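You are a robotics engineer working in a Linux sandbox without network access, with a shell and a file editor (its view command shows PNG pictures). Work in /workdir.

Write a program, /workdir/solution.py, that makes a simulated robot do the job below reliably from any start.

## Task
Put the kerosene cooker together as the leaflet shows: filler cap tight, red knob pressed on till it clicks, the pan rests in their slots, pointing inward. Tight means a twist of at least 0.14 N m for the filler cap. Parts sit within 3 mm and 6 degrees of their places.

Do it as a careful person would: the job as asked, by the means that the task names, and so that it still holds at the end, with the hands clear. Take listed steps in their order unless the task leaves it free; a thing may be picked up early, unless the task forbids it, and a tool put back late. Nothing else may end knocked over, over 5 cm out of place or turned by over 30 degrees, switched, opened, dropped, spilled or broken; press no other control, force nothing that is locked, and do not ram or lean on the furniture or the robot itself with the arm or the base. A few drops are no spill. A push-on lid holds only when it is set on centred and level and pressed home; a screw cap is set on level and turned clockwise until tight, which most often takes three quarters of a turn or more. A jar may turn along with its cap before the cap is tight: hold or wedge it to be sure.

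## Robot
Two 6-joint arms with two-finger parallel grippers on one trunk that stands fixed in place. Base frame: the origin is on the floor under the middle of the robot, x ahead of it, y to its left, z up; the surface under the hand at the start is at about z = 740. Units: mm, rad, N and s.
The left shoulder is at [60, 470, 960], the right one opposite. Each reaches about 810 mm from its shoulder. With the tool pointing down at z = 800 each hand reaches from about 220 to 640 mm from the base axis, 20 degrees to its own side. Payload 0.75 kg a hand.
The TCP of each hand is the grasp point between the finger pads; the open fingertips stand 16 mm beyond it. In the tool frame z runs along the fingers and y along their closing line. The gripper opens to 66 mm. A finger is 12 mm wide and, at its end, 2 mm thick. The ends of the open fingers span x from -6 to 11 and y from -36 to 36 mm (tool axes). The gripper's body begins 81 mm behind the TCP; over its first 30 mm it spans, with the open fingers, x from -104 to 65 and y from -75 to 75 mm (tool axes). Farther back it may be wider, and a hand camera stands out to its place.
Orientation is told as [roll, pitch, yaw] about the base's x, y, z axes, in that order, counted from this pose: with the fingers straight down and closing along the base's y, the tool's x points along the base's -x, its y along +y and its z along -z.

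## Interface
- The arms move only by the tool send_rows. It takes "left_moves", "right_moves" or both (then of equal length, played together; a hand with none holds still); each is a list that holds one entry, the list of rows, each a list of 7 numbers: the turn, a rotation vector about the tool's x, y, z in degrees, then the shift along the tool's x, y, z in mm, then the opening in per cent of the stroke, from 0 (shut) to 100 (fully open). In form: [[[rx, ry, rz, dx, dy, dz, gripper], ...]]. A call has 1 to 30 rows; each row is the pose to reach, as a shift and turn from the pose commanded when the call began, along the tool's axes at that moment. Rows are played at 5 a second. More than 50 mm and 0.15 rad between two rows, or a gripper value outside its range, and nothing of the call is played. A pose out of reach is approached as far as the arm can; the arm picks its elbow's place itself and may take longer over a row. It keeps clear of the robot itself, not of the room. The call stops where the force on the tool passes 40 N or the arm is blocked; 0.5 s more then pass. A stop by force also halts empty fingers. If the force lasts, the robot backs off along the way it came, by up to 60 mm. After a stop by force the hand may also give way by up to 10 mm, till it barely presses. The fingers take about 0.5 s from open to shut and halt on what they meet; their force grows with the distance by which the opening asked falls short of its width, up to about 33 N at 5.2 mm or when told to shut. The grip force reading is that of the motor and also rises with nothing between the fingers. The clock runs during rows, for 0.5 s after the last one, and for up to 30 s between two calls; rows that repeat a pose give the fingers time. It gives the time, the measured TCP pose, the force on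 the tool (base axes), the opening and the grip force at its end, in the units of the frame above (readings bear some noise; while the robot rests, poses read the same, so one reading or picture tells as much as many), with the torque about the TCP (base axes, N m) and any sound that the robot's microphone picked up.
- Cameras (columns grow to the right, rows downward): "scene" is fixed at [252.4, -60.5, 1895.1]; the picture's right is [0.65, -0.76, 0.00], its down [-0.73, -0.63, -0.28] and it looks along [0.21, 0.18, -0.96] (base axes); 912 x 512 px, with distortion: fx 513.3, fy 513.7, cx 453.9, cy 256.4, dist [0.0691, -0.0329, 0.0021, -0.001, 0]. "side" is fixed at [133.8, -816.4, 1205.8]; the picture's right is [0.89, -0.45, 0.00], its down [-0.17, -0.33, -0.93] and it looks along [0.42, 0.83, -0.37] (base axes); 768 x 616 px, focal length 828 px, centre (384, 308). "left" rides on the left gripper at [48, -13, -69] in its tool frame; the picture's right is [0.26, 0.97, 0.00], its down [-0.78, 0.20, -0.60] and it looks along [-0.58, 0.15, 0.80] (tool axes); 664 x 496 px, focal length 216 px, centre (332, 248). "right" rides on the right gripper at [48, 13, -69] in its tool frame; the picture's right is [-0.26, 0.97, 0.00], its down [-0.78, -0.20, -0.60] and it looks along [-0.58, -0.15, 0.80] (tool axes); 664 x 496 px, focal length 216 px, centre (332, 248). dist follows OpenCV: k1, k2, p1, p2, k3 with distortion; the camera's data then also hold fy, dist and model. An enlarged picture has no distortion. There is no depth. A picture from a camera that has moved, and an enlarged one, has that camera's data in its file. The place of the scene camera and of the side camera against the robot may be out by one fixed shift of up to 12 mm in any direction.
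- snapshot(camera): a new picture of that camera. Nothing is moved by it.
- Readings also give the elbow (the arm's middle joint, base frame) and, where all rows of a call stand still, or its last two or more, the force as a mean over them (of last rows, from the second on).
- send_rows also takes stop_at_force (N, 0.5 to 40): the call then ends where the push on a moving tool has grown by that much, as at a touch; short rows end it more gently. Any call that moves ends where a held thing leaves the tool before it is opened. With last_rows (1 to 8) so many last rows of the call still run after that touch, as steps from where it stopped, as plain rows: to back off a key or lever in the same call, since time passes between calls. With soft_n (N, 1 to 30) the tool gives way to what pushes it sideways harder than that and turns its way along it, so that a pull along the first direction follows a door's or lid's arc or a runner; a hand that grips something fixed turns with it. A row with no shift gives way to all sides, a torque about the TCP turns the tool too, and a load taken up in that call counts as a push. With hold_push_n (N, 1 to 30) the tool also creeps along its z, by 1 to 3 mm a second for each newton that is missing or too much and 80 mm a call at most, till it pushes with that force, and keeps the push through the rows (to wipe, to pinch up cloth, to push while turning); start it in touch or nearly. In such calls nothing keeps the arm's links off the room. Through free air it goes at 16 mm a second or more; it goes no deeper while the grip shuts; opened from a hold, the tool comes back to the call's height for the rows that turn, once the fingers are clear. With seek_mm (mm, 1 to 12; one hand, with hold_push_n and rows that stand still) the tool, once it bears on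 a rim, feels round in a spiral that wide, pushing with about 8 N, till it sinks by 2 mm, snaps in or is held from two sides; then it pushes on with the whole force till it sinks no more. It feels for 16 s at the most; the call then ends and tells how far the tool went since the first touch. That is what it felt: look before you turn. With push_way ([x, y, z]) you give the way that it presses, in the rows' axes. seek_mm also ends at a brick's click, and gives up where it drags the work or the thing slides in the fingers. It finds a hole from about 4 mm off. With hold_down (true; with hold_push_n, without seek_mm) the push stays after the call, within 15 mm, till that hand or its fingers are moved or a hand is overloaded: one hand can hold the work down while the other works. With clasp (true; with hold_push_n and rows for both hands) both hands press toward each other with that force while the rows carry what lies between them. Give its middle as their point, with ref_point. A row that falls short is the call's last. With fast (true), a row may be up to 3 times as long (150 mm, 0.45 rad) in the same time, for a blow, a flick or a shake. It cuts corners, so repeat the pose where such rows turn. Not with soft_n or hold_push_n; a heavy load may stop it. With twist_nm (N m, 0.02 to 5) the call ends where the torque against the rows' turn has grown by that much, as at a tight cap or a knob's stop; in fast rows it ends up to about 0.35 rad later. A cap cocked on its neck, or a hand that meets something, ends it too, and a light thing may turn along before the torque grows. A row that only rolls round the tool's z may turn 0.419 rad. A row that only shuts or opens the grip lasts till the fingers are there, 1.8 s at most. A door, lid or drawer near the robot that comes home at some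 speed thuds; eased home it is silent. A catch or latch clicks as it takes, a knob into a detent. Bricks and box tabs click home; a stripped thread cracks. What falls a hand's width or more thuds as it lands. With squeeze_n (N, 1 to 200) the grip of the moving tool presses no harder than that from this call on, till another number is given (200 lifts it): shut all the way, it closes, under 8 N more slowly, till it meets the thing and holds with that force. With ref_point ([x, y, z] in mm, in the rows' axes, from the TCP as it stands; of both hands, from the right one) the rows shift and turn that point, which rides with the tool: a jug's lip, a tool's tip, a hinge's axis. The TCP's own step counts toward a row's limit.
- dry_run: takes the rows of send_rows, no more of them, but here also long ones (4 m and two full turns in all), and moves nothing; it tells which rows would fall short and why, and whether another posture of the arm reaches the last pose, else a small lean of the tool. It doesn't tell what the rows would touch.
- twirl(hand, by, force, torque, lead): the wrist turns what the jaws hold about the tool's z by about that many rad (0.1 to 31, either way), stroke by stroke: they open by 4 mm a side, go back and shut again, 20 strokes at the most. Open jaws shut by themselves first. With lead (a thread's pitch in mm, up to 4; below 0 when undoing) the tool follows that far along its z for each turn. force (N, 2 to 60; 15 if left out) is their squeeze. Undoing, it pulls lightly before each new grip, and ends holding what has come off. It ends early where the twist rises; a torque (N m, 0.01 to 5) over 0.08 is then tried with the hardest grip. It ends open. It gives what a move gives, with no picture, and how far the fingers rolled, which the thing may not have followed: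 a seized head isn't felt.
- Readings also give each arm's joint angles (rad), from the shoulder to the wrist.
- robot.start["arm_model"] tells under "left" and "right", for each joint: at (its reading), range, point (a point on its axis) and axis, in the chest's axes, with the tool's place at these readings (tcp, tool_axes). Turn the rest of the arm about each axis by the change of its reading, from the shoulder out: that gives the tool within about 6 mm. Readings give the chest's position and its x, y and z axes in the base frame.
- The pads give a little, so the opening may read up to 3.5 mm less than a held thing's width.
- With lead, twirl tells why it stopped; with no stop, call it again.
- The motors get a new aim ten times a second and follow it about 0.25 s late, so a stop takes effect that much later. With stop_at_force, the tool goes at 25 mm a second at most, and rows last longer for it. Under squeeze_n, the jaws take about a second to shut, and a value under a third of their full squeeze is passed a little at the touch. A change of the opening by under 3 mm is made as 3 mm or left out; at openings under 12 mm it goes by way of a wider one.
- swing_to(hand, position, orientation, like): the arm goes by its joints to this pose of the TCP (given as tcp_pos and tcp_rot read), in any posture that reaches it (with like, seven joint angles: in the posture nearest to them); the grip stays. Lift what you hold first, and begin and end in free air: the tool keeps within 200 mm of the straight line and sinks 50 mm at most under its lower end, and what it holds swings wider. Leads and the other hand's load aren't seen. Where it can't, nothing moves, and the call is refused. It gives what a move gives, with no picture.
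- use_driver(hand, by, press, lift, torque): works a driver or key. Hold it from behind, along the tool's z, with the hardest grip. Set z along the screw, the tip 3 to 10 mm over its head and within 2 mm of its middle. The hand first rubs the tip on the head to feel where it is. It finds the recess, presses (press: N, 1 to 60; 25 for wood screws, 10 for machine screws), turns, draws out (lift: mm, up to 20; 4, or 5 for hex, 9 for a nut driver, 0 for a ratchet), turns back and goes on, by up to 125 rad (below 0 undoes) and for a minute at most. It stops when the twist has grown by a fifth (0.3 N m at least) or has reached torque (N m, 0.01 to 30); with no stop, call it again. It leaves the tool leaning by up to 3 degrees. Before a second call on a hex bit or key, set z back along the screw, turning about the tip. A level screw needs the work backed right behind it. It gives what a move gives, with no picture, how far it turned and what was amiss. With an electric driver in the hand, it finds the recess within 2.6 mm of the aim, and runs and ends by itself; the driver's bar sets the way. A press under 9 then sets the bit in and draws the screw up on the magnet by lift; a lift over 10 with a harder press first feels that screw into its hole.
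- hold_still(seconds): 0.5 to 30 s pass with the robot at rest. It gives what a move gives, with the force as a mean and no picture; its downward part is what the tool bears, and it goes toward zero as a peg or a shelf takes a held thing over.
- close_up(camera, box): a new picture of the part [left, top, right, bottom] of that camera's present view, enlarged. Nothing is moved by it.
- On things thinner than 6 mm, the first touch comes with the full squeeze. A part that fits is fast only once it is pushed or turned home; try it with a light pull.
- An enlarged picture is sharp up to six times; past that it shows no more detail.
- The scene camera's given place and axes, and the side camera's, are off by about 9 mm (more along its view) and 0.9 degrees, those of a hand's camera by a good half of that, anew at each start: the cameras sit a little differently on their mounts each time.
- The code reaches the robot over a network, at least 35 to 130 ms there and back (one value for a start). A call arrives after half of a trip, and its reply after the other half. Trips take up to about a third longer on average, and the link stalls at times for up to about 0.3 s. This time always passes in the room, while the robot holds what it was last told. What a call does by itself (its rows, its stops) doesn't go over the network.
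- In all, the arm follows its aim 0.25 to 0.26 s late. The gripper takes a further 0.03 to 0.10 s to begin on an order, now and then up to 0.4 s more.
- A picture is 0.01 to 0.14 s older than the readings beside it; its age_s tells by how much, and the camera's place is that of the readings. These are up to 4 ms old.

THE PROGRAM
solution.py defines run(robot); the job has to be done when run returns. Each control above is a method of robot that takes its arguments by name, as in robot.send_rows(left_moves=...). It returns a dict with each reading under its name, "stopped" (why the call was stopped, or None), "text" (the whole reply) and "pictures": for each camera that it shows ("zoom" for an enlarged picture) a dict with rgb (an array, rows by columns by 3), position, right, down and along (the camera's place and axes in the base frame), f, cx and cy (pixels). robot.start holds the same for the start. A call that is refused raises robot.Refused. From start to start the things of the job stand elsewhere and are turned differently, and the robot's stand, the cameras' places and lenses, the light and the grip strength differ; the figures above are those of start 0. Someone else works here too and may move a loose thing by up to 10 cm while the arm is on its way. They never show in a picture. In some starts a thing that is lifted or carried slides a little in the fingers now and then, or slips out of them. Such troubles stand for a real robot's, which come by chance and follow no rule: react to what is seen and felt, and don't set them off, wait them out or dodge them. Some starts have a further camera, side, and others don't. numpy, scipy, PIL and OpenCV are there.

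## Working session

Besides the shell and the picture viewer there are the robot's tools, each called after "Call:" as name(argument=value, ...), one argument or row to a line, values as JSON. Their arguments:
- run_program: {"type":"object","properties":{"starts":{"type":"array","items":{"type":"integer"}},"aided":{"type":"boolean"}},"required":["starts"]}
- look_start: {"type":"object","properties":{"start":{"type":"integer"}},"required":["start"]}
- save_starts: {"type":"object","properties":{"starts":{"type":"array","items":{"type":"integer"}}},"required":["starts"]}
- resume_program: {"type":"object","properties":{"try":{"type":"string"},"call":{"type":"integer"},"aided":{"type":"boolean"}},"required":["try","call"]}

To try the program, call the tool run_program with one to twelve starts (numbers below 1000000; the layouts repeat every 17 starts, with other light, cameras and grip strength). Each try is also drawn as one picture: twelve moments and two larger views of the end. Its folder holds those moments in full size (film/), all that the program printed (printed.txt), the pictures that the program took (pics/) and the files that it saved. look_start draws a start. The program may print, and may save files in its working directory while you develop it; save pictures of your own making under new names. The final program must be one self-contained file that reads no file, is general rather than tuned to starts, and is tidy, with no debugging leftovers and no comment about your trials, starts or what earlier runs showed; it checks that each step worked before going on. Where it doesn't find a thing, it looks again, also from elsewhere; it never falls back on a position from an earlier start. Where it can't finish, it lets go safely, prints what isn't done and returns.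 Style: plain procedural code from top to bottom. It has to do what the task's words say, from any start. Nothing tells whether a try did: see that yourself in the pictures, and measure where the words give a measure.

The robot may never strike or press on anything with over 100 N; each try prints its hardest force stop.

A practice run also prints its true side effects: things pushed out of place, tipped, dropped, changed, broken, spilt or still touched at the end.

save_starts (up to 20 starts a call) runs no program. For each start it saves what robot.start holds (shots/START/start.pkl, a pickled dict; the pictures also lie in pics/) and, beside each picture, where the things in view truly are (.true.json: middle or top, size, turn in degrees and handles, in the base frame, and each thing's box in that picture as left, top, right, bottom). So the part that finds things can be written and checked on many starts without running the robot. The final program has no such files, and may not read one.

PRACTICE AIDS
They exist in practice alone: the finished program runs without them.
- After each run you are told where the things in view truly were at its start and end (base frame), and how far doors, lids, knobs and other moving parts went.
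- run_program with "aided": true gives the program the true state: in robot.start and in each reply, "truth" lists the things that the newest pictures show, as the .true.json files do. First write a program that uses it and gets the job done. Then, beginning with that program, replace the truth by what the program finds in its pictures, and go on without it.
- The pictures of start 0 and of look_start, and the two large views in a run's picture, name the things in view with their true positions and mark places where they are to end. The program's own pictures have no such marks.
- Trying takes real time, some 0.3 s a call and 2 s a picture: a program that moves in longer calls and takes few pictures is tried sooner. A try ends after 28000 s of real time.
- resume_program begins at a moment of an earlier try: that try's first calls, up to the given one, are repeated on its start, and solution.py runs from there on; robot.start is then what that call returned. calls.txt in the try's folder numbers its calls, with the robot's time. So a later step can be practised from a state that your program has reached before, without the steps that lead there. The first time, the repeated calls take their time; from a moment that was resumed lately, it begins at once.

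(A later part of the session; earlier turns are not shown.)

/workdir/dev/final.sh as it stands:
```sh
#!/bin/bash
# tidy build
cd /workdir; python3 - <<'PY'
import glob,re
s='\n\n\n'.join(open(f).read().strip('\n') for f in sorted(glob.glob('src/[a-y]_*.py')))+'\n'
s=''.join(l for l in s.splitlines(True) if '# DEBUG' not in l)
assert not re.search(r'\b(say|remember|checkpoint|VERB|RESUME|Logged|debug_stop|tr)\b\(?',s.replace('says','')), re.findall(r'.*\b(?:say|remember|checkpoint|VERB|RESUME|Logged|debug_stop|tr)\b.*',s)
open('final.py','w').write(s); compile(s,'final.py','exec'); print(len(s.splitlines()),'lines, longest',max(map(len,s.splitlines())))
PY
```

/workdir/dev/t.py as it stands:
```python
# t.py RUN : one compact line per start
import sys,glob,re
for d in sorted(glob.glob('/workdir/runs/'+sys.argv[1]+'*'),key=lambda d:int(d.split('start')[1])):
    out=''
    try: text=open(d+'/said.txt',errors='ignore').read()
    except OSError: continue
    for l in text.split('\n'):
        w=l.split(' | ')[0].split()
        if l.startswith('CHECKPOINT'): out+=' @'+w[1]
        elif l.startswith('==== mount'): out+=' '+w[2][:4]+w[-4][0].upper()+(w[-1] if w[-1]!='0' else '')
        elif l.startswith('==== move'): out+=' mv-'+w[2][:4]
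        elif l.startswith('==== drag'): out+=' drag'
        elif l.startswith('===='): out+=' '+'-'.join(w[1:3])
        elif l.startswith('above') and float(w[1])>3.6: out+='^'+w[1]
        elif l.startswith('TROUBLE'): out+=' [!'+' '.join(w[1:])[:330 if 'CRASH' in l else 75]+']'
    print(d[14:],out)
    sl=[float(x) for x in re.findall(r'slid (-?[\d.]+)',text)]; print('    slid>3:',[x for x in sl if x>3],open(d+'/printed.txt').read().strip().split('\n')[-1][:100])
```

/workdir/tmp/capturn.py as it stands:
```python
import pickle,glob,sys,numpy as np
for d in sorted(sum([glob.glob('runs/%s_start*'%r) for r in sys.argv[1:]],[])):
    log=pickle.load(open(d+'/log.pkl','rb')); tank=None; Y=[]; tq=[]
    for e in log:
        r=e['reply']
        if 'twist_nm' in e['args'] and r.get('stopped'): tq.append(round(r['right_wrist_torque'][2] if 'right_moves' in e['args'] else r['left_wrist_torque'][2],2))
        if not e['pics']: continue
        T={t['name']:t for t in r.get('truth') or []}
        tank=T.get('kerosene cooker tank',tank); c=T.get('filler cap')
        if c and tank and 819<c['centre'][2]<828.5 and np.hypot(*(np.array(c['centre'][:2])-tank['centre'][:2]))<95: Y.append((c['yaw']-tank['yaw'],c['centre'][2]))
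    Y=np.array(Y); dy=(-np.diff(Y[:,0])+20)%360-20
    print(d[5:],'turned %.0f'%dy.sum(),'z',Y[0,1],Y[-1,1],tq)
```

Call:
run_program(
  starts=[233,236,191,192,193,194,195,196,197,198,199,200],
  aided=true,
)

```text
start 233: the program ran to its end; ended at 965 s after 759 calls; force stops 0; side effects: none; picture: runs/056_start233/film.png
truly, at the start (base frame, mm): kerosene cooker tank middle [477.0, 12.0, 829.0], turned -99.0 degrees; narrow flame sleeve middle [386.0, -427.0, 777.0], turned 152.0 degrees; flame spreader middle [333.0, -342.0, 752.0], turned 50.0 degrees; wide flame sleeve middle [392.0, -255.0, 775.0], turned 118.0 degrees; heat drum middle [589.0, -283.0, 780.0], turned -60.0 degrees; cooker top ring middle [584.0, 312.0, 749.0], turned -85.0 degrees; pan rest middle [342.0, 219.0, 757.0], turned 76.0 degrees; pan rest middle [310.0, -11.0, 757.0], turned 105.0 degrees; pan rest middle [406.0, 420.0, 757.0], turned 104.0 degrees; filler cap middle [476.0, -319.0, 749.0], turned 70.0 degrees; wick lever knob middle [651.0, -392.0, 751.0], turned 156.0 degrees
truly, at the end (base frame, mm): kerosene cooker tank middle [348.0, 72.0, 828.0], turned -106.0 degrees; narrow flame sleeve middle [352.0, 86.0, 856.0], turned 166.0 degrees; flame spreader middle [351.0, 86.0, 899.0], turned 4.0 degrees; wide flame sleeve middle [352.0, 85.0, 854.0], turned 102.0 degrees; heat drum middle [352.0, 85.0, 859.0], turned -107.0 degrees; cooker top ring middle [353.0, 85.0, 914.0], turned -106.0 degrees; pan rest middle [296.0, 101.0, 926.0], turned 164.0 degrees; pan rest middle [367.0, 27.0, 926.0], turned -75.0 degrees; pan rest middle [395.0, 126.0, 926.0], turned 44.0 degrees; filler cap middle [268.0, 110.0, 821.0], turned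 145.0 degrees; wick lever knob middle [315.0, -44.0, 813.0], turned 171.0 degrees

start 236: the program ran to its end; ended at 845 s after 696 calls; force stops 0; side effects: none; picture: runs/056_start236/film.png
truly, at the start (base frame, mm): kerosene cooker tank middle [423.0, -32.0, 829.0], turned -88.0 degrees; narrow flame sleeve middle [410.0, -480.0, 777.0], turned -166.0 degrees; flame spreader middle [281.0, -307.0, 752.0], turned -54.0 degrees; wide flame sleeve middle [599.0, -83.0, 775.0], turned -5.0 degrees; heat drum middle [497.0, -309.0, 780.0], turned -62.0 degrees; cooker top ring middle [541.0, 239.0, 749.0], turned -105.0 degrees; pan rest middle [379.0, 190.0, 757.0], turned -148.0 degrees; pan rest middle [261.0, 96.0, 757.0], turned 114.0 degrees; pan rest middle [311.0, 346.0, 757.0], turned 15.0 degrees; filler cap middle [366.0, -289.0, 749.0], turned -179.0 degrees; wick lever knob middle [577.0, -159.0, 751.0], turned -5.0 degrees
truly, at the end (base frame, mm): kerosene cooker tank middle [355.0, 74.0, 828.0], turned -89.0 degrees; narrow flame sleeve middle [355.0, 88.0, 856.0], turned -122.0 degrees; flame spreader middle [356.0, 88.0, 899.0], turned -159.0 degrees; wide flame sleeve middle [356.0, 88.0, 854.0], turned -20.0 degrees; heat drum middle [356.0, 88.0, 859.0], turned -62.0 degrees; cooker top ring middle [355.0, 87.0, 914.0], turned 150.0 degrees; pan rest middle [384.0, 38.0, 926.0], turned -59.0 degrees; pan rest middle [296.0, 87.0, 926.0], turned -180.0 degrees; pan rest middle [385.0, 138.0, 926.0], turned 61.0 degrees; filler cap middle [267.0, 87.0, 821.0], turned -103.0 degrees; wick lever knob middle [357.0, -47.0, 813.0], turned 26.0 degrees

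start 191: the program ran to its end; ended at 861 s after 726 calls; force stops 0; side effects: none; picture: runs/056_start191/film.png
truly, at the start (base frame, mm): kerosene cooker tank middle [472.0, 67.0, 829.0], turned -90.0 degrees; narrow flame sleeve middle [349.0, -278.0, 777.0], turned -19.0 degrees; flame spreader middle [454.0, -404.0, 752.0], turned 65.0 degrees; wide flame sleeve middle [391.0, -152.0, 775.0], turned 63.0 degrees; heat drum middle [591.0, -249.0, 780.0], turned -157.0 degrees; cooker top ring middle [557.0, 395.0, 749.0], turned 32.0 degrees; pan rest middle [381.0, 247.0, 757.0], turned 56.0 degrees; pan rest middle [301.0, 215.0, 757.0], turned -117.0 degrees; pan rest middle [376.0, 443.0, 757.0], turned 61.0 degrees; filler cap middle [627.0, -384.0, 749.0], turned 103.0 degrees; wick lever knob middle [295.0, -126.0, 751.0], turned 177.0 degrees
truly, at the end (base frame, mm): kerosene cooker tank middle [363.0, 28.0, 828.0], turned -99.0 degrees; narrow flame sleeve middle [365.0, 42.0, 856.0], turned -12.0 degrees; flame spreader middle [365.0, 42.0, 899.0], turned 130.0 degrees; wide flame sleeve middle [365.0, 42.0, 854.0], turned 53.0 degrees; heat drum middle [365.0, 42.0, 859.0], turned 178.0 degrees; cooker top ring middle [365.0, 42.0, 914.0], turned 21.0 degrees; pan rest middle [386.0, -14.0, 926.0], turned -69.0 degrees; pan rest middle [402.0, 87.0, 926.0], turned 51.0 degrees; pan rest middle [307.0, 51.0, 926.0], turned 171.0 degrees; filler cap middle [278.0, 57.0, 821.0], turned 112.0 degrees; wick lever knob middle [343.0, -90.0, 813.0], turned -147.0 degrees
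Setback with the narrow sleeve: the narrow sleeve is not where it was.

start 192: the program ran to its end; ended at 984 s after 813 calls; force stops 0; side effects: none; picture: runs/056_start192/film.png
truly, at the start (base frame, mm): kerosene cooker tank middle [546.0, 23.0, 829.0], turned -85.0 degrees; narrow flame sleeve middle [389.0, -278.0, 777.0], turned -77.0 degrees; flame spreader middle [581.0, -359.0, 752.0], turned -12.0 degrees; wide flame sleeve middle [326.0, 4.0, 775.0], turned 166.0 degrees; heat drum middle [628.0, -191.0, 780.0], turned 3.0 degrees; cooker top ring middle [508.0, 410.0, 749.0], turned -113.0 degrees; pan rest middle [588.0, 229.0, 757.0], turned 153.0 degrees; pan rest middle [318.0, 175.0, 757.0], turned 118.0 degrees; pan rest middle [344.0, 380.0, 757.0], turned -52.0 degrees; filler cap middle [370.0, -195.0, 749.0], turned -148.0 degrees; wick lever knob middle [564.0, -298.0, 751.0], turned 23.0 degrees
truly, at the end (base frame, mm): kerosene cooker tank middle [396.0, 66.0, 828.0], turned -83.0 degrees; narrow flame sleeve middle [394.0, 80.0, 856.0], turned 171.0 degrees; flame spreader middle [395.0, 80.0, 899.0], turned 8.0 degrees; wide flame sleeve middle [395.0, 80.0, 854.0], turned 179.0 degrees; heat drum middle [395.0, 80.0, 859.0], turned -19.0 degrees; cooker top ring middle [395.0, 79.0, 914.0], turned -83.0 degrees; pan rest middle [336.0, 72.0, 926.0], turned -173.0 degrees; pan rest middle [432.0, 32.0, 926.0], turned -52.0 degrees; pan rest middle [417.0, 133.0, 926.0], turned 68.0 degrees; filler cap middle [307.0, 69.0, 821.0], turned 37.0 degrees; wick lever knob middle [411.0, -53.0, 813.0], turned -150.0 degrees
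Setback with the cap: the cap slides in the fingers.
Setback with the spreader: the right arm stopped: stopped in row 3 (right hand): the held thing left the tool; the commanded pose is now the measured one.
Setback with the rest 1: the left arm stopped: stopped in row 4 (left hand): the held thing left the tool; the commanded pose is now the measured one.

start 193: the program ran to its end; ended at 991 s after 842 calls; force stops 0; side effects: none; picture: runs/056_start193/film.png
truly, at the start (base frame, mm): kerosene cooker tank middle [421.0, -82.0, 829.0], turned 88.0 degrees; narrow flame sleeve middle [709.0, -133.0, 777.0], turned 76.0 degrees; flame spreader middle [624.0, -251.0, 752.0], turned 89.0 degrees; wide flame sleeve middle [566.0, -498.0, 775.0], turned 82.0 degrees; heat drum middle [505.0, -327.0, 780.0], turned 5.0 degrees; cooker top ring middle [534.0, 265.0, 749.0], turned -39.0 degrees; pan rest middle [315.0, 196.0, 757.0], turned 71.0 degrees; pan rest middle [382.0, 93.0, 757.0], turned 147.0 degrees; pan rest middle [354.0, 416.0, 757.0], turned 13.0 degrees; filler cap middle [339.0, -321.0, 749.0], turned -173.0 degrees; wick lever knob middle [613.0, -330.0, 751.0], turned 39.0 degrees
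truly, at the end (base frame, mm): kerosene cooker tank middle [370.0, 83.0, 828.0], turned -20.0 degrees; narrow flame sleeve middle [356.0, 87.0, 856.0], turned 131.0 degrees; flame spreader middle [355.0, 87.0, 899.0], turned 174.0 degrees; wide flame sleeve middle [355.0, 87.0, 854.0], turned 47.0 degrees; heat drum middle [356.0, 87.0, 859.0], turned -134.0 degrees; cooker top ring middle [356.0, 87.0, 914.0], turned -20.0 degrees; pan rest middle [335.0, 31.0, 926.0], turned -111.0 degrees; pan rest middle [414.0, 97.0, 926.0], turned 9.0 degrees; pan rest middle [318.0, 133.0, 926.0], turned 130.0 degrees; filler cap middle [325.0, 6.0, 821.0], turned -103.0 degrees; wick lever knob middle [483.0, 41.0, 813.0], turned 49.0 degrees

start 194: the program ran to its end; ended at 886 s after 753 calls; force stops 0; side effects: none; picture: runs/056_start194/film.png
truly, at the start (base frame, mm): kerosene cooker tank middle [486.0, -67.0, 829.0], turned -89.0 degrees; narrow flame sleeve middle [759.0, -264.0, 777.0], turned -142.0 degrees; flame spreader middle [648.0, -388.0, 752.0], turned 80.0 degrees; wide flame sleeve middle [420.0, -257.0, 775.0], turned -107.0 degrees; heat drum middle [497.0, -454.0, 780.0], turned -26.0 degrees; cooker top ring middle [569.0, 235.0, 749.0], turned -22.0 degrees; pan rest middle [419.0, 157.0, 757.0], turned -94.0 degrees; pan rest middle [339.0, 132.0, 757.0], turned -46.0 degrees; pan rest middle [362.0, 371.0, 757.0], turned 140.0 degrees; filler cap middle [515.0, -241.0, 749.0], turned -10.0 degrees; wick lever knob middle [295.0, -202.0, 751.0], turned -179.0 degrees
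truly, at the end (base frame, mm): kerosene cooker tank middle [364.0, 68.0, 828.0], turned -91.0 degrees; narrow flame sleeve middle [365.0, 82.0, 856.0], turned -158.0 degrees; flame spreader middle [365.0, 82.0, 899.0], turned 107.0 degrees; wide flame sleeve middle [365.0, 82.0, 854.0], turned -108.0 degrees; heat drum middle [365.0, 81.0, 859.0], turned -71.0 degrees; cooker top ring middle [365.0, 82.0, 914.0], turned -91.0 degrees; pan rest middle [394.0, 30.0, 926.0], turned -60.0 degrees; pan rest middle [395.0, 133.0, 926.0], turned 59.0 degrees; pan rest middle [306.0, 83.0, 926.0], turned 180.0 degrees; wick lever knob middle [363.0, -52.0, 813.0], turned -150.0 degrees
Setback with the spreader: the spreader is not where it was.

start 195: the program ran to its end; ended at 883 s after 754 calls; force stops 0; side effects: none; picture: runs/056_start195/film.png
truly, at the start (base frame, mm): kerosene cooker tank middle [465.0, -121.0, 829.0], turned -179.0 degrees; narrow flame sleeve middle [431.0, -350.0, 777.0], turned 142.0 degrees; flame spreader middle [562.0, -330.0, 752.0], turned 164.0 degrees; wide flame sleeve middle [681.0, -224.0, 775.0], turned 161.0 degrees; heat drum middle [557.0, -511.0, 780.0], turned -104.0 degrees; cooker top ring middle [577.0, 213.0, 749.0], turned 125.0 degrees; pan rest middle [349.0, 72.0, 757.0], turned 116.0 degrees; pan rest middle [335.0, 214.0, 757.0], turned 127.0 degrees; pan rest middle [318.0, 325.0, 757.0], turned -18.0 degrees; filler cap middle [413.0, -490.0, 749.0], turned -109.0 degrees; wick lever knob middle [363.0, -431.0, 751.0], turned 69.0 degrees
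truly, at the end (base frame, mm): kerosene cooker tank middle [343.0, 45.0, 828.0], turned 118.0 degrees; narrow flame sleeve middle [349.0, 32.0, 856.0], turned 51.0 degrees; flame spreader middle [349.0, 32.0, 899.0], turned 103.0 degrees; wide flame sleeve middle [349.0, 31.0, 854.0], turned 70.0 degrees; heat drum middle [349.0, 31.0, 859.0], turned -167.0 degrees; cooker top ring middle [349.0, 32.0, 914.0], turned -1.0 degrees; pan rest middle [401.0, 61.0, 926.0], turned 29.0 degrees; pan rest middle [298.0, 63.0, 926.0], turned 149.0 degrees; pan rest middle [347.0, -28.0, 926.0], turned -91.0 degrees; filler cap middle [427.0, 74.0, 821.0], turned -151.0 degrees; wick lever knob middle [285.0, 151.0, 813.0], turned 6.0 degrees

start 196: the program ran to its end; ended at 1104 s after 864 calls; force stops 0; side effects: none; picture: runs/056_start196/film.png
truly, at the start (base frame, mm): kerosene cooker tank middle [498.0, 18.0, 829.0], turned 180.0 degrees; narrow flame sleeve middle [451.0, -384.0, 777.0], turned 65.0 degrees; flame spreader middle [283.0, -325.0, 752.0], turned 25.0 degrees; wide flame sleeve middle [552.0, -369.0, 775.0], turned -12.0 degrees; heat drum middle [441.0, -233.0, 780.0], turned -52.0 degrees; cooker top ring middle [487.0, 333.0, 749.0], turned -120.0 degrees; pan rest middle [281.0, 302.0, 757.0], turned -23.0 degrees; pan rest middle [318.0, -92.0, 757.0], turned -82.0 degrees; pan rest middle [283.0, 183.0, 757.0], turned 155.0 degrees; filler cap middle [341.0, -232.0, 749.0], turned -176.0 degrees; wick lever knob middle [374.0, -365.0, 751.0], turned -138.0 degrees
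truly, at the end (base frame, mm): kerosene cooker tank middle [311.0, 73.0, 828.0], turned -117.0 degrees; narrow flame sleeve middle [318.0, 86.0, 856.0], turned 116.0 degrees; flame spreader middle [318.0, 86.0, 899.0], turned -180.0 degrees; wide flame sleeve middle [318.0, 86.0, 854.0], turned 33.0 degrees; heat drum middle [318.0, 85.0, 859.0], turned -78.0 degrees; cooker top ring middle [318.0, 86.0, 914.0], turned 124.0 degrees; pan rest middle [266.0, 112.0, 926.0], turned 154.0 degrees; pan rest middle [321.0, 26.0, 926.0], turned -86.0 degrees; pan rest middle [366.0, 118.0, 926.0], turned 34.0 degrees; filler cap middle [239.0, 126.0, 821.0], turned -108.0 degrees; wick lever knob middle [257.0, -34.0, 813.0], turned -89.0 degrees

start 197: the program ran to its end; ended at 906 s after 722 calls; force stops 0; side effects: none; picture: runs/056_start197/film.png
truly, at the start (base frame, mm): kerosene cooker tank middle [549.0, -51.0, 829.0], turned 6.0 degrees; narrow flame sleeve middle [363.0, -176.0, 777.0], turned -68.0 degrees; flame spreader middle [320.0, -256.0, 752.0], turned 38.0 degrees; wide flame sleeve middle [671.0, -297.0, 775.0], turned 20.0 degrees; heat drum middle [548.0, -284.0, 780.0], turned 59.0 degrees; cooker top ring middle [586.0, 287.0, 749.0], turned -86.0 degrees; pan rest middle [386.0, 299.0, 757.0], turned -55.0 degrees; pan rest middle [306.0, 179.0, 757.0], turned -129.0 degrees; pan rest middle [364.0, 369.0, 757.0], turned 155.0 degrees; filler cap middle [448.0, -298.0, 749.0], turned 8.0 degrees; wick lever knob middle [346.0, -394.0, 751.0], turned 7.0 degrees
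truly, at the end (base frame, mm): kerosene cooker tank middle [347.0, -11.0, 829.0], turned -89.0 degrees; narrow flame sleeve middle [347.0, 4.0, 856.0], turned -117.0 degrees; flame spreader middle [347.0, 4.0, 899.0], turned -48.0 degrees; wide flame sleeve middle [346.0, 4.0, 854.0], turned 36.0 degrees; heat drum middle [346.0, 4.0, 859.0], turned 30.0 degrees; cooker top ring middle [347.0, 2.0, 914.0], turned -89.0 degrees; pan rest middle [375.0, 53.0, 926.0], turned 62.0 degrees; pan rest middle [378.0, -48.0, 926.0], turned -60.0 degrees; pan rest middle [289.0, 1.0, 926.0], turned -179.0 degrees; filler cap middle [259.0, 2.0, 821.0], turned 84.0 degrees; wick lever knob middle [348.0, -132.0, 813.0], turned 63.0 degrees
Setback with the knob: the knob is not where it was.

start 198: the program ran to its end; ended at 828 s after 678 calls; force stops 0; side effects: none; picture: runs/056_start198/film.png
truly, at the start (base frame, mm): kerosene cooker tank middle [437.0, -16.0, 829.0], turned -90.0 degrees; narrow flame sleeve middle [555.0, -491.0, 777.0], turned -27.0 degrees; flame spreader middle [361.0, -246.0, 752.0], turned 126.0 degrees; wide flame sleeve middle [452.0, -308.0, 775.0], turned -176.0 degrees; heat drum middle [669.0, -270.0, 780.0], turned 174.0 degrees; cooker top ring middle [565.0, 311.0, 749.0], turned 70.0 degrees; pan rest middle [404.0, 273.0, 757.0], turned -57.0 degrees; pan rest middle [617.0, -16.0, 757.0], turned 50.0 degrees; pan rest middle [319.0, 250.0, 757.0], turned 15.0 degrees; filler cap middle [579.0, -338.0, 749.0], turned -170.0 degrees; wick lever knob middle [522.0, -274.0, 751.0], turned -99.0 degrees
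truly, at the end (base frame, mm): kerosene cooker tank middle [365.0, 39.0, 828.0], turned -93.0 degrees; narrow flame sleeve middle [366.0, 53.0, 856.0], turned 29.0 degrees; flame spreader middle [365.0, 53.0, 899.0], turned -177.0 degrees; wide flame sleeve middle [366.0, 53.0, 854.0], turned -158.0 degrees; heat drum middle [366.0, 53.0, 859.0], turned -126.0 degrees; cooker top ring middle [366.0, 52.0, 914.0], turned 28.0 degrees; pan rest middle [308.0, 54.0, 926.0], turned 178.0 degrees; pan rest middle [397.0, 101.0, 926.0], turned 58.0 degrees; pan rest middle [393.0, 0.0, 926.0], turned -62.0 degrees; filler cap middle [277.0, 57.0, 821.0], turned -99.0 degrees; wick lever knob middle [359.0, -82.0, 813.0], turned -42.0 degrees
Setback with the wide sleeve: the wide sleeve is not where it was.

start 199: the program ran to its end; ended at 930 s after 711 calls; force stops 0; side effects: none; picture: runs/056_start199/film.png
truly, at the start (base frame, mm): kerosene cooker tank middle [477.0, 12.0, 829.0], turned -99.0 degrees; narrow flame sleeve middle [386.0, -427.0, 777.0], turned 152.0 degrees; flame spreader middle [333.0, -342.0, 752.0], turned 50.0 degrees; wide flame sleeve middle [392.0, -255.0, 775.0], turned 118.0 degrees; heat drum middle [589.0, -283.0, 780.0], turned -60.0 degrees; cooker top ring middle [584.0, 312.0, 749.0], turned -85.0 degrees; pan rest middle [342.0, 219.0, 757.0], turned 76.0 degrees; pan rest middle [310.0, -11.0, 757.0], turned 105.0 degrees; pan rest middle [406.0, 420.0, 757.0], turned 104.0 degrees; filler cap middle [476.0, -319.0, 749.0], turned 70.0 degrees; wick lever knob middle [651.0, -392.0, 751.0], turned 156.0 degrees
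truly, at the end (base frame, mm): kerosene cooker tank middle [367.0, 62.0, 828.0], turned -98.0 degrees; narrow flame sleeve middle [369.0, 76.0, 856.0], turned 39.0 degrees; flame spreader middle [369.0, 75.0, 899.0], turned -62.0 degrees; wide flame sleeve middle [369.0, 76.0, 854.0], turned 95.0 degrees; heat drum middle [369.0, 75.0, 859.0], turned -99.0 degrees; cooker top ring middle [370.0, 76.0, 914.0], turned -98.0 degrees; pan rest middle [311.0, 84.0, 926.0], turned 172.0 degrees; pan rest middle [392.0, 22.0, 926.0], turned -68.0 degrees; pan rest middle [406.0, 123.0, 926.0], turned 53.0 degrees; filler cap middle [282.0, 89.0, 821.0], turned 153.0 degrees; wick lever knob middle [350.0, -57.0, 813.0], turned -166.0 degrees

start 200: the program ran to its end; ended at 1187 s after 1058 calls; force stops 0; side effects: none; picture: runs/056_start200/film.png
truly, at the start (base frame, mm): kerosene cooker tank middle [420.0, 163.0, 829.0], turned 79.0 degrees; narrow flame sleeve middle [368.0, -84.0, 777.0], turned -107.0 degrees; flame spreader middle [657.0, -241.0, 752.0], turned 122.0 degrees; wide flame sleeve middle [451.0, -77.0, 775.0], turned 102.0 degrees; heat drum middle [590.0, -115.0, 780.0], turned -35.0 degrees; cooker top ring middle [560.0, 487.0, 749.0], turned 88.0 degrees; pan rest middle [634.0, 147.0, 757.0], turned 88.0 degrees; pan rest middle [606.0, 343.0, 757.0], turned -127.0 degrees; pan rest middle [312.0, 421.0, 757.0], turned -166.0 degrees; filler cap middle [345.0, -198.0, 749.0], turned 136.0 degrees; wick lever knob middle [417.0, -162.0, 751.0], turned -47.0 degrees
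truly, at the end (base frame, mm): kerosene cooker tank middle [347.0, 118.0, 828.0], turned 111.0 degrees; narrow flame sleeve middle [352.0, 104.0, 856.0], turned 168.0 degrees; flame spreader middle [352.0, 103.0, 899.0], turned 52.0 degrees; wide flame sleeve middle [352.0, 103.0, 854.0], turned -26.0 degrees; heat drum middle [352.0, 103.0, 859.0], turned -131.0 degrees; cooker top ring middle [352.0, 103.0, 914.0], turned -10.0 degrees; pan rest middle [342.0, 45.0, 926.0], turned -99.0 degrees; pan rest middle [307.0, 141.0, 926.0], turned 140.0 degrees; pan rest middle [407.0, 123.0, 926.0], turned 21.0 degrees; filler cap middle [435.0, 135.0, 821.0], turned 37.0 degrees; wick lever knob middle [305.0, 231.0, 813.0], turned 151.0 degrees
Setback with the cap: the tank is not where it was.
```

```bash
cd /workdir && python3 dev/t.py 056; python3 tmp/capturn.py 056
```

```text
056_start191  @0 @27 mv-wide drag @93 capR @228 knobR @278 narrR8 [!281 the narrow sleeve is not where it was] @281 @293 narrR8 @347 spreR16 @392 wideR16 @432 drumR @479 drag @511 ringL @569 restL @619 restL @660 restL24
    slid>3: [] Setback with the narrow sleeve: the narrow sleeve is not where it was.
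056_start192  @0 @22 drag @49 capR [!62 the cap slides in the fingers] @62 mv-cap @98 capR @248 knobR @295 narrR24 @346 spreR24 [!355 the right arm stopped: stopped in row 3 (right hand): the held thing le] @355 @369 spreR24 @408 wideR32 @461 drumR32 @503 mv-rest drag @579 ringL @636 restL [!653 the left arm stopped: stopped in row 4 (left hand): the held thing left] @653 @667 restL @709 restL8 @755 restL16
    slid>3: [4.4, 3.7] Setback with the rest 1: the left arm stopped: stopped in row 4 (left hand): the held thing left the
056_start193  @0 @32 drag @58 capR @193 knobR8 @247 narrR48 @296 spreR8 @338 wideR @391 drumR @443 drag @464 drag @490 mv-rest drag @573 mv-rest drag @642 ringL @697 restL @741 restL @781 restL
    slid>3: [] 
056_start194  @0 @26 drag @46 capR @176 knobR @228 narrR48 @278 spreR16 [!283 the spreader is not where it was] @283 @297 spreR8 @343 wideR16 @393 drumR @433 mv-rest mv-rest drag @551 ringL @605 restL @650 restL @696 restL16
    slid>3: [] Setback with the spreader: the spreader is not where it was.
056_start195  @0 @26 drag @49 capR @170 knobR @225 narrR @268 spreR @309 wideR32 @361 drumR @418 mv-rest drag @497 drag @524 drag @552 ringL @600 restL @644 restL @685 restL16
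    slid>3: [] 
056_start196  @0 @27 mv-rest drag @100 mv-rest drag @166 capR @301 knobR @357 narrR @403 spreR8 @444 wideR8 @498 drumR @552 drag @579 @588 @597 mv-rest drag @657 ringL @707 restL @751 restL @797 restR16
    slid>3: [] 
056_start197  @0 @29 mv-narr drag @103 capR @230 knobR [!234 the knob is not where it was] @234 @245 knobR @308 narrR @352 spreR @386 wideR24 @444 drumR @483 drag @512 ringL @571 restL @614 restL @665 restL32
    slid>3: [3.5, 3.2] Setback with the knob: the knob is not where it was.
056_start198  @0 @26 drag @51 capR @173 knobR @223 narrR8 @272 spreR16 @301 wideR16 [!304 the wide sleeve is not where it was] @304 @318 wideR16 @372 drumR24 @417 drag @447 @456 ringL @516 @516 restR48 @570 restL @618 restL24
    slid>3: [3.1] Setback with the wide sleeve: the wide sleeve is not where it was.
056_start199  @0 @33 drag @62 capR @185 knobR16 @249 narrR16 @288 spreR16 @329 wideR16 @374 drumR16 @415 mv-rest mv-rest drag @524 ringL @576 restL @616 restR24 @652 restL
    slid>3: [] 
056_start200  @0 @33 mv-narr mv-wide drag @135 drag @158 drag [!161 the tank is not where it was] @161 @174 drag @192 drag @215 drag @237 @243 @243 mv-cap mv-knob mv-wide drag @375 capR @501 knobR @553 narrR @595 spreR24 @640 wideR @686 drumR24 @734 drag @769 drag @814 ringL @868 restL @917 restL @969 mv-rest @1004 restL
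    slid>3: [] Setback with the cap: the tank is not where it was.
056_start233  @0 @36 drag @66 drag @95 capR @221 knobR16 @278 narrR @320 spreR @359 wideR8 @400 drumR @446 mv-rest mv-rest drag @552 ringL @604 restR24 @651 restL @697 restL
    slid>3: [] 
056_start236  @0 @33 capR @159 knobR16 @210 narrR16 @257 spreR16 @294 wideR32 @348 drumR24 @397 mv-rest mv-rest drag @495 ringL @544 restL @597 restL @643 restL16
    slid>3: [] 
056_start191 turned 1076 z 827.0 821.0 [-0.38, -0.39]
056_start192 turned 1080 z 827.0 821.0 [-0.19, -0.36]
056_start193 turned 1080 z 827.0 821.0 [-0.26, -0.28]
056_start194 turned 1079 z 827.0 821.0 [-0.36, -0.41]
056_start195 turned 1075 z 827.0 821.0 [-0.32, -0.39]
056_start196 turned 1077 z 827.0 821.0 [-0.29, -0.36]
056_start197 turned 1080 z 827.0 821.0 [-0.23, -0.23]
056_start198 turned 1080 z 827.0 821.0 [-0.25, -0.28]
056_start199 turned 1080 z 827.0 821.0 [-0.4, -0.33]
056_start200 turned 1079 z 827.0 821.0 [-0.31, -0.27]
056_start233 turned 1081 z 827.0 821.0 [-0.41, -0.32]
056_start236 turned 1080 z 827.0 821.0 [-0.35, -0.31]
```

```bash
cd /workdir && dev/final.sh && cp final.py solution.py && cp final.py final_057.py && cp -r src src_057 && diff final_054.py final_057.py; grep -n -i -E "start [0-9]|trial|run [0-9]|debug|truth|open\(" solution.py; python3 -m pyflakes solution.py 2>&1 | head
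```

```text
1884 lines, longest 143
1255,1257c1255,1267
<     """The poses in which a part may be taken, with their costs; a rest turns and tips between fingers that close on it askew."""
<     if thing["kind"] != "rest" or thing["seat"] is not None:
<         return same_poses(thing["kind"], thing["pose"]), 0.0
---
>     """The poses in which a part may be taken, with their costs.
> 
>     A lying round part looks the same when rolled, as far as the lower finger stays off the table;
>     a rest turns and tips between fingers that close on it askew.
>     """
>     kind, poses = thing["kind"], same_poses(thing["kind"], thing["pose"])
>     if kind.startswith("lying"):
>         middle = shift(*SHAPES[kind]["middle"])
>         rolls = np.linspace(-1, 1, 7) * np.arcsin(min((middle[2, 3] - 9) / (HOLDS[kind][2] / 2 + 1), 0.5 if kind == "lying drum" else 1))
>         starts = [pose @ middle @ spin(roll, (1, 0, 0)) @ inv(middle) for pose in poses for roll in rolls]
>         return np.array(starts), np.tile(8 * abs(rolls), len(poses))[:, None]
>     if kind != "rest" or thing["seat"] is not None:
>         return poses, 0.0
1285c1295,1298
<     """For each pose of a part and each grip, how awkward it is to work there; infinite where it cannot be done."""
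---
>     """For each pose of a part and each grip, how awkward it is to work there; infinite where it cannot be done.
> 
>     A pose of the hand counts as the more awkward, the more often a setback has come again near it.
>     """
1292a1306,1307
>     repeats = sum(np.exp(-(((tools - pose)[:, :3] * (2, 2, 2, 0.01)) ** 2).sum((1, 2))) for pose in job["mishaps"])
>     costs += 3 * np.maximum(repeats - 1, 0)
1516c1531
<     aslant = thing["kind"] == "lying drum" or lean(thing["pose"]) > 0.1
---
>     aslant = thing["kind"] == "lying drum" or lean(thing["pose"]) > 0.1 or (thing["kind"] in FALLEN and abs(grip[2, 1]) > 0.1)
1722,1723c1737,1738
<     """Check that the parts that sit loosely on the cooker have stayed in place, but for those that later ones hide."""
<     things = job["things"]
---
>     """Tell whether the parts that sit loosely on the cooker have all stayed in place, but for those that later ones hide."""
>     things, count = job["things"], len(to_do(job))
1725a1741
>     return len(to_do(job)) == count
1780a1797,1798
>         if thing["kind"] == "ring" and not review(job):
>             return None
1841c1859
<     job = {"robot": robot, "scene": None, "heard": "", "caution": 0, "drags": 0, "false finds": [],
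---
>     job = {"robot": robot, "scene": None, "heard": "", "caution": 0, "drags": 0, "false finds": [], "mishaps": [],
1853c1871
<             if thing["done"] and (thing["kind"] == "drum" or not to_do(job)):
---
>             if not to_do(job):
1857a1876
>             job["mishaps"] += [tool_pose(arm) for arm in job["arms"].values()]
python3.13: No module named pyflakes
```

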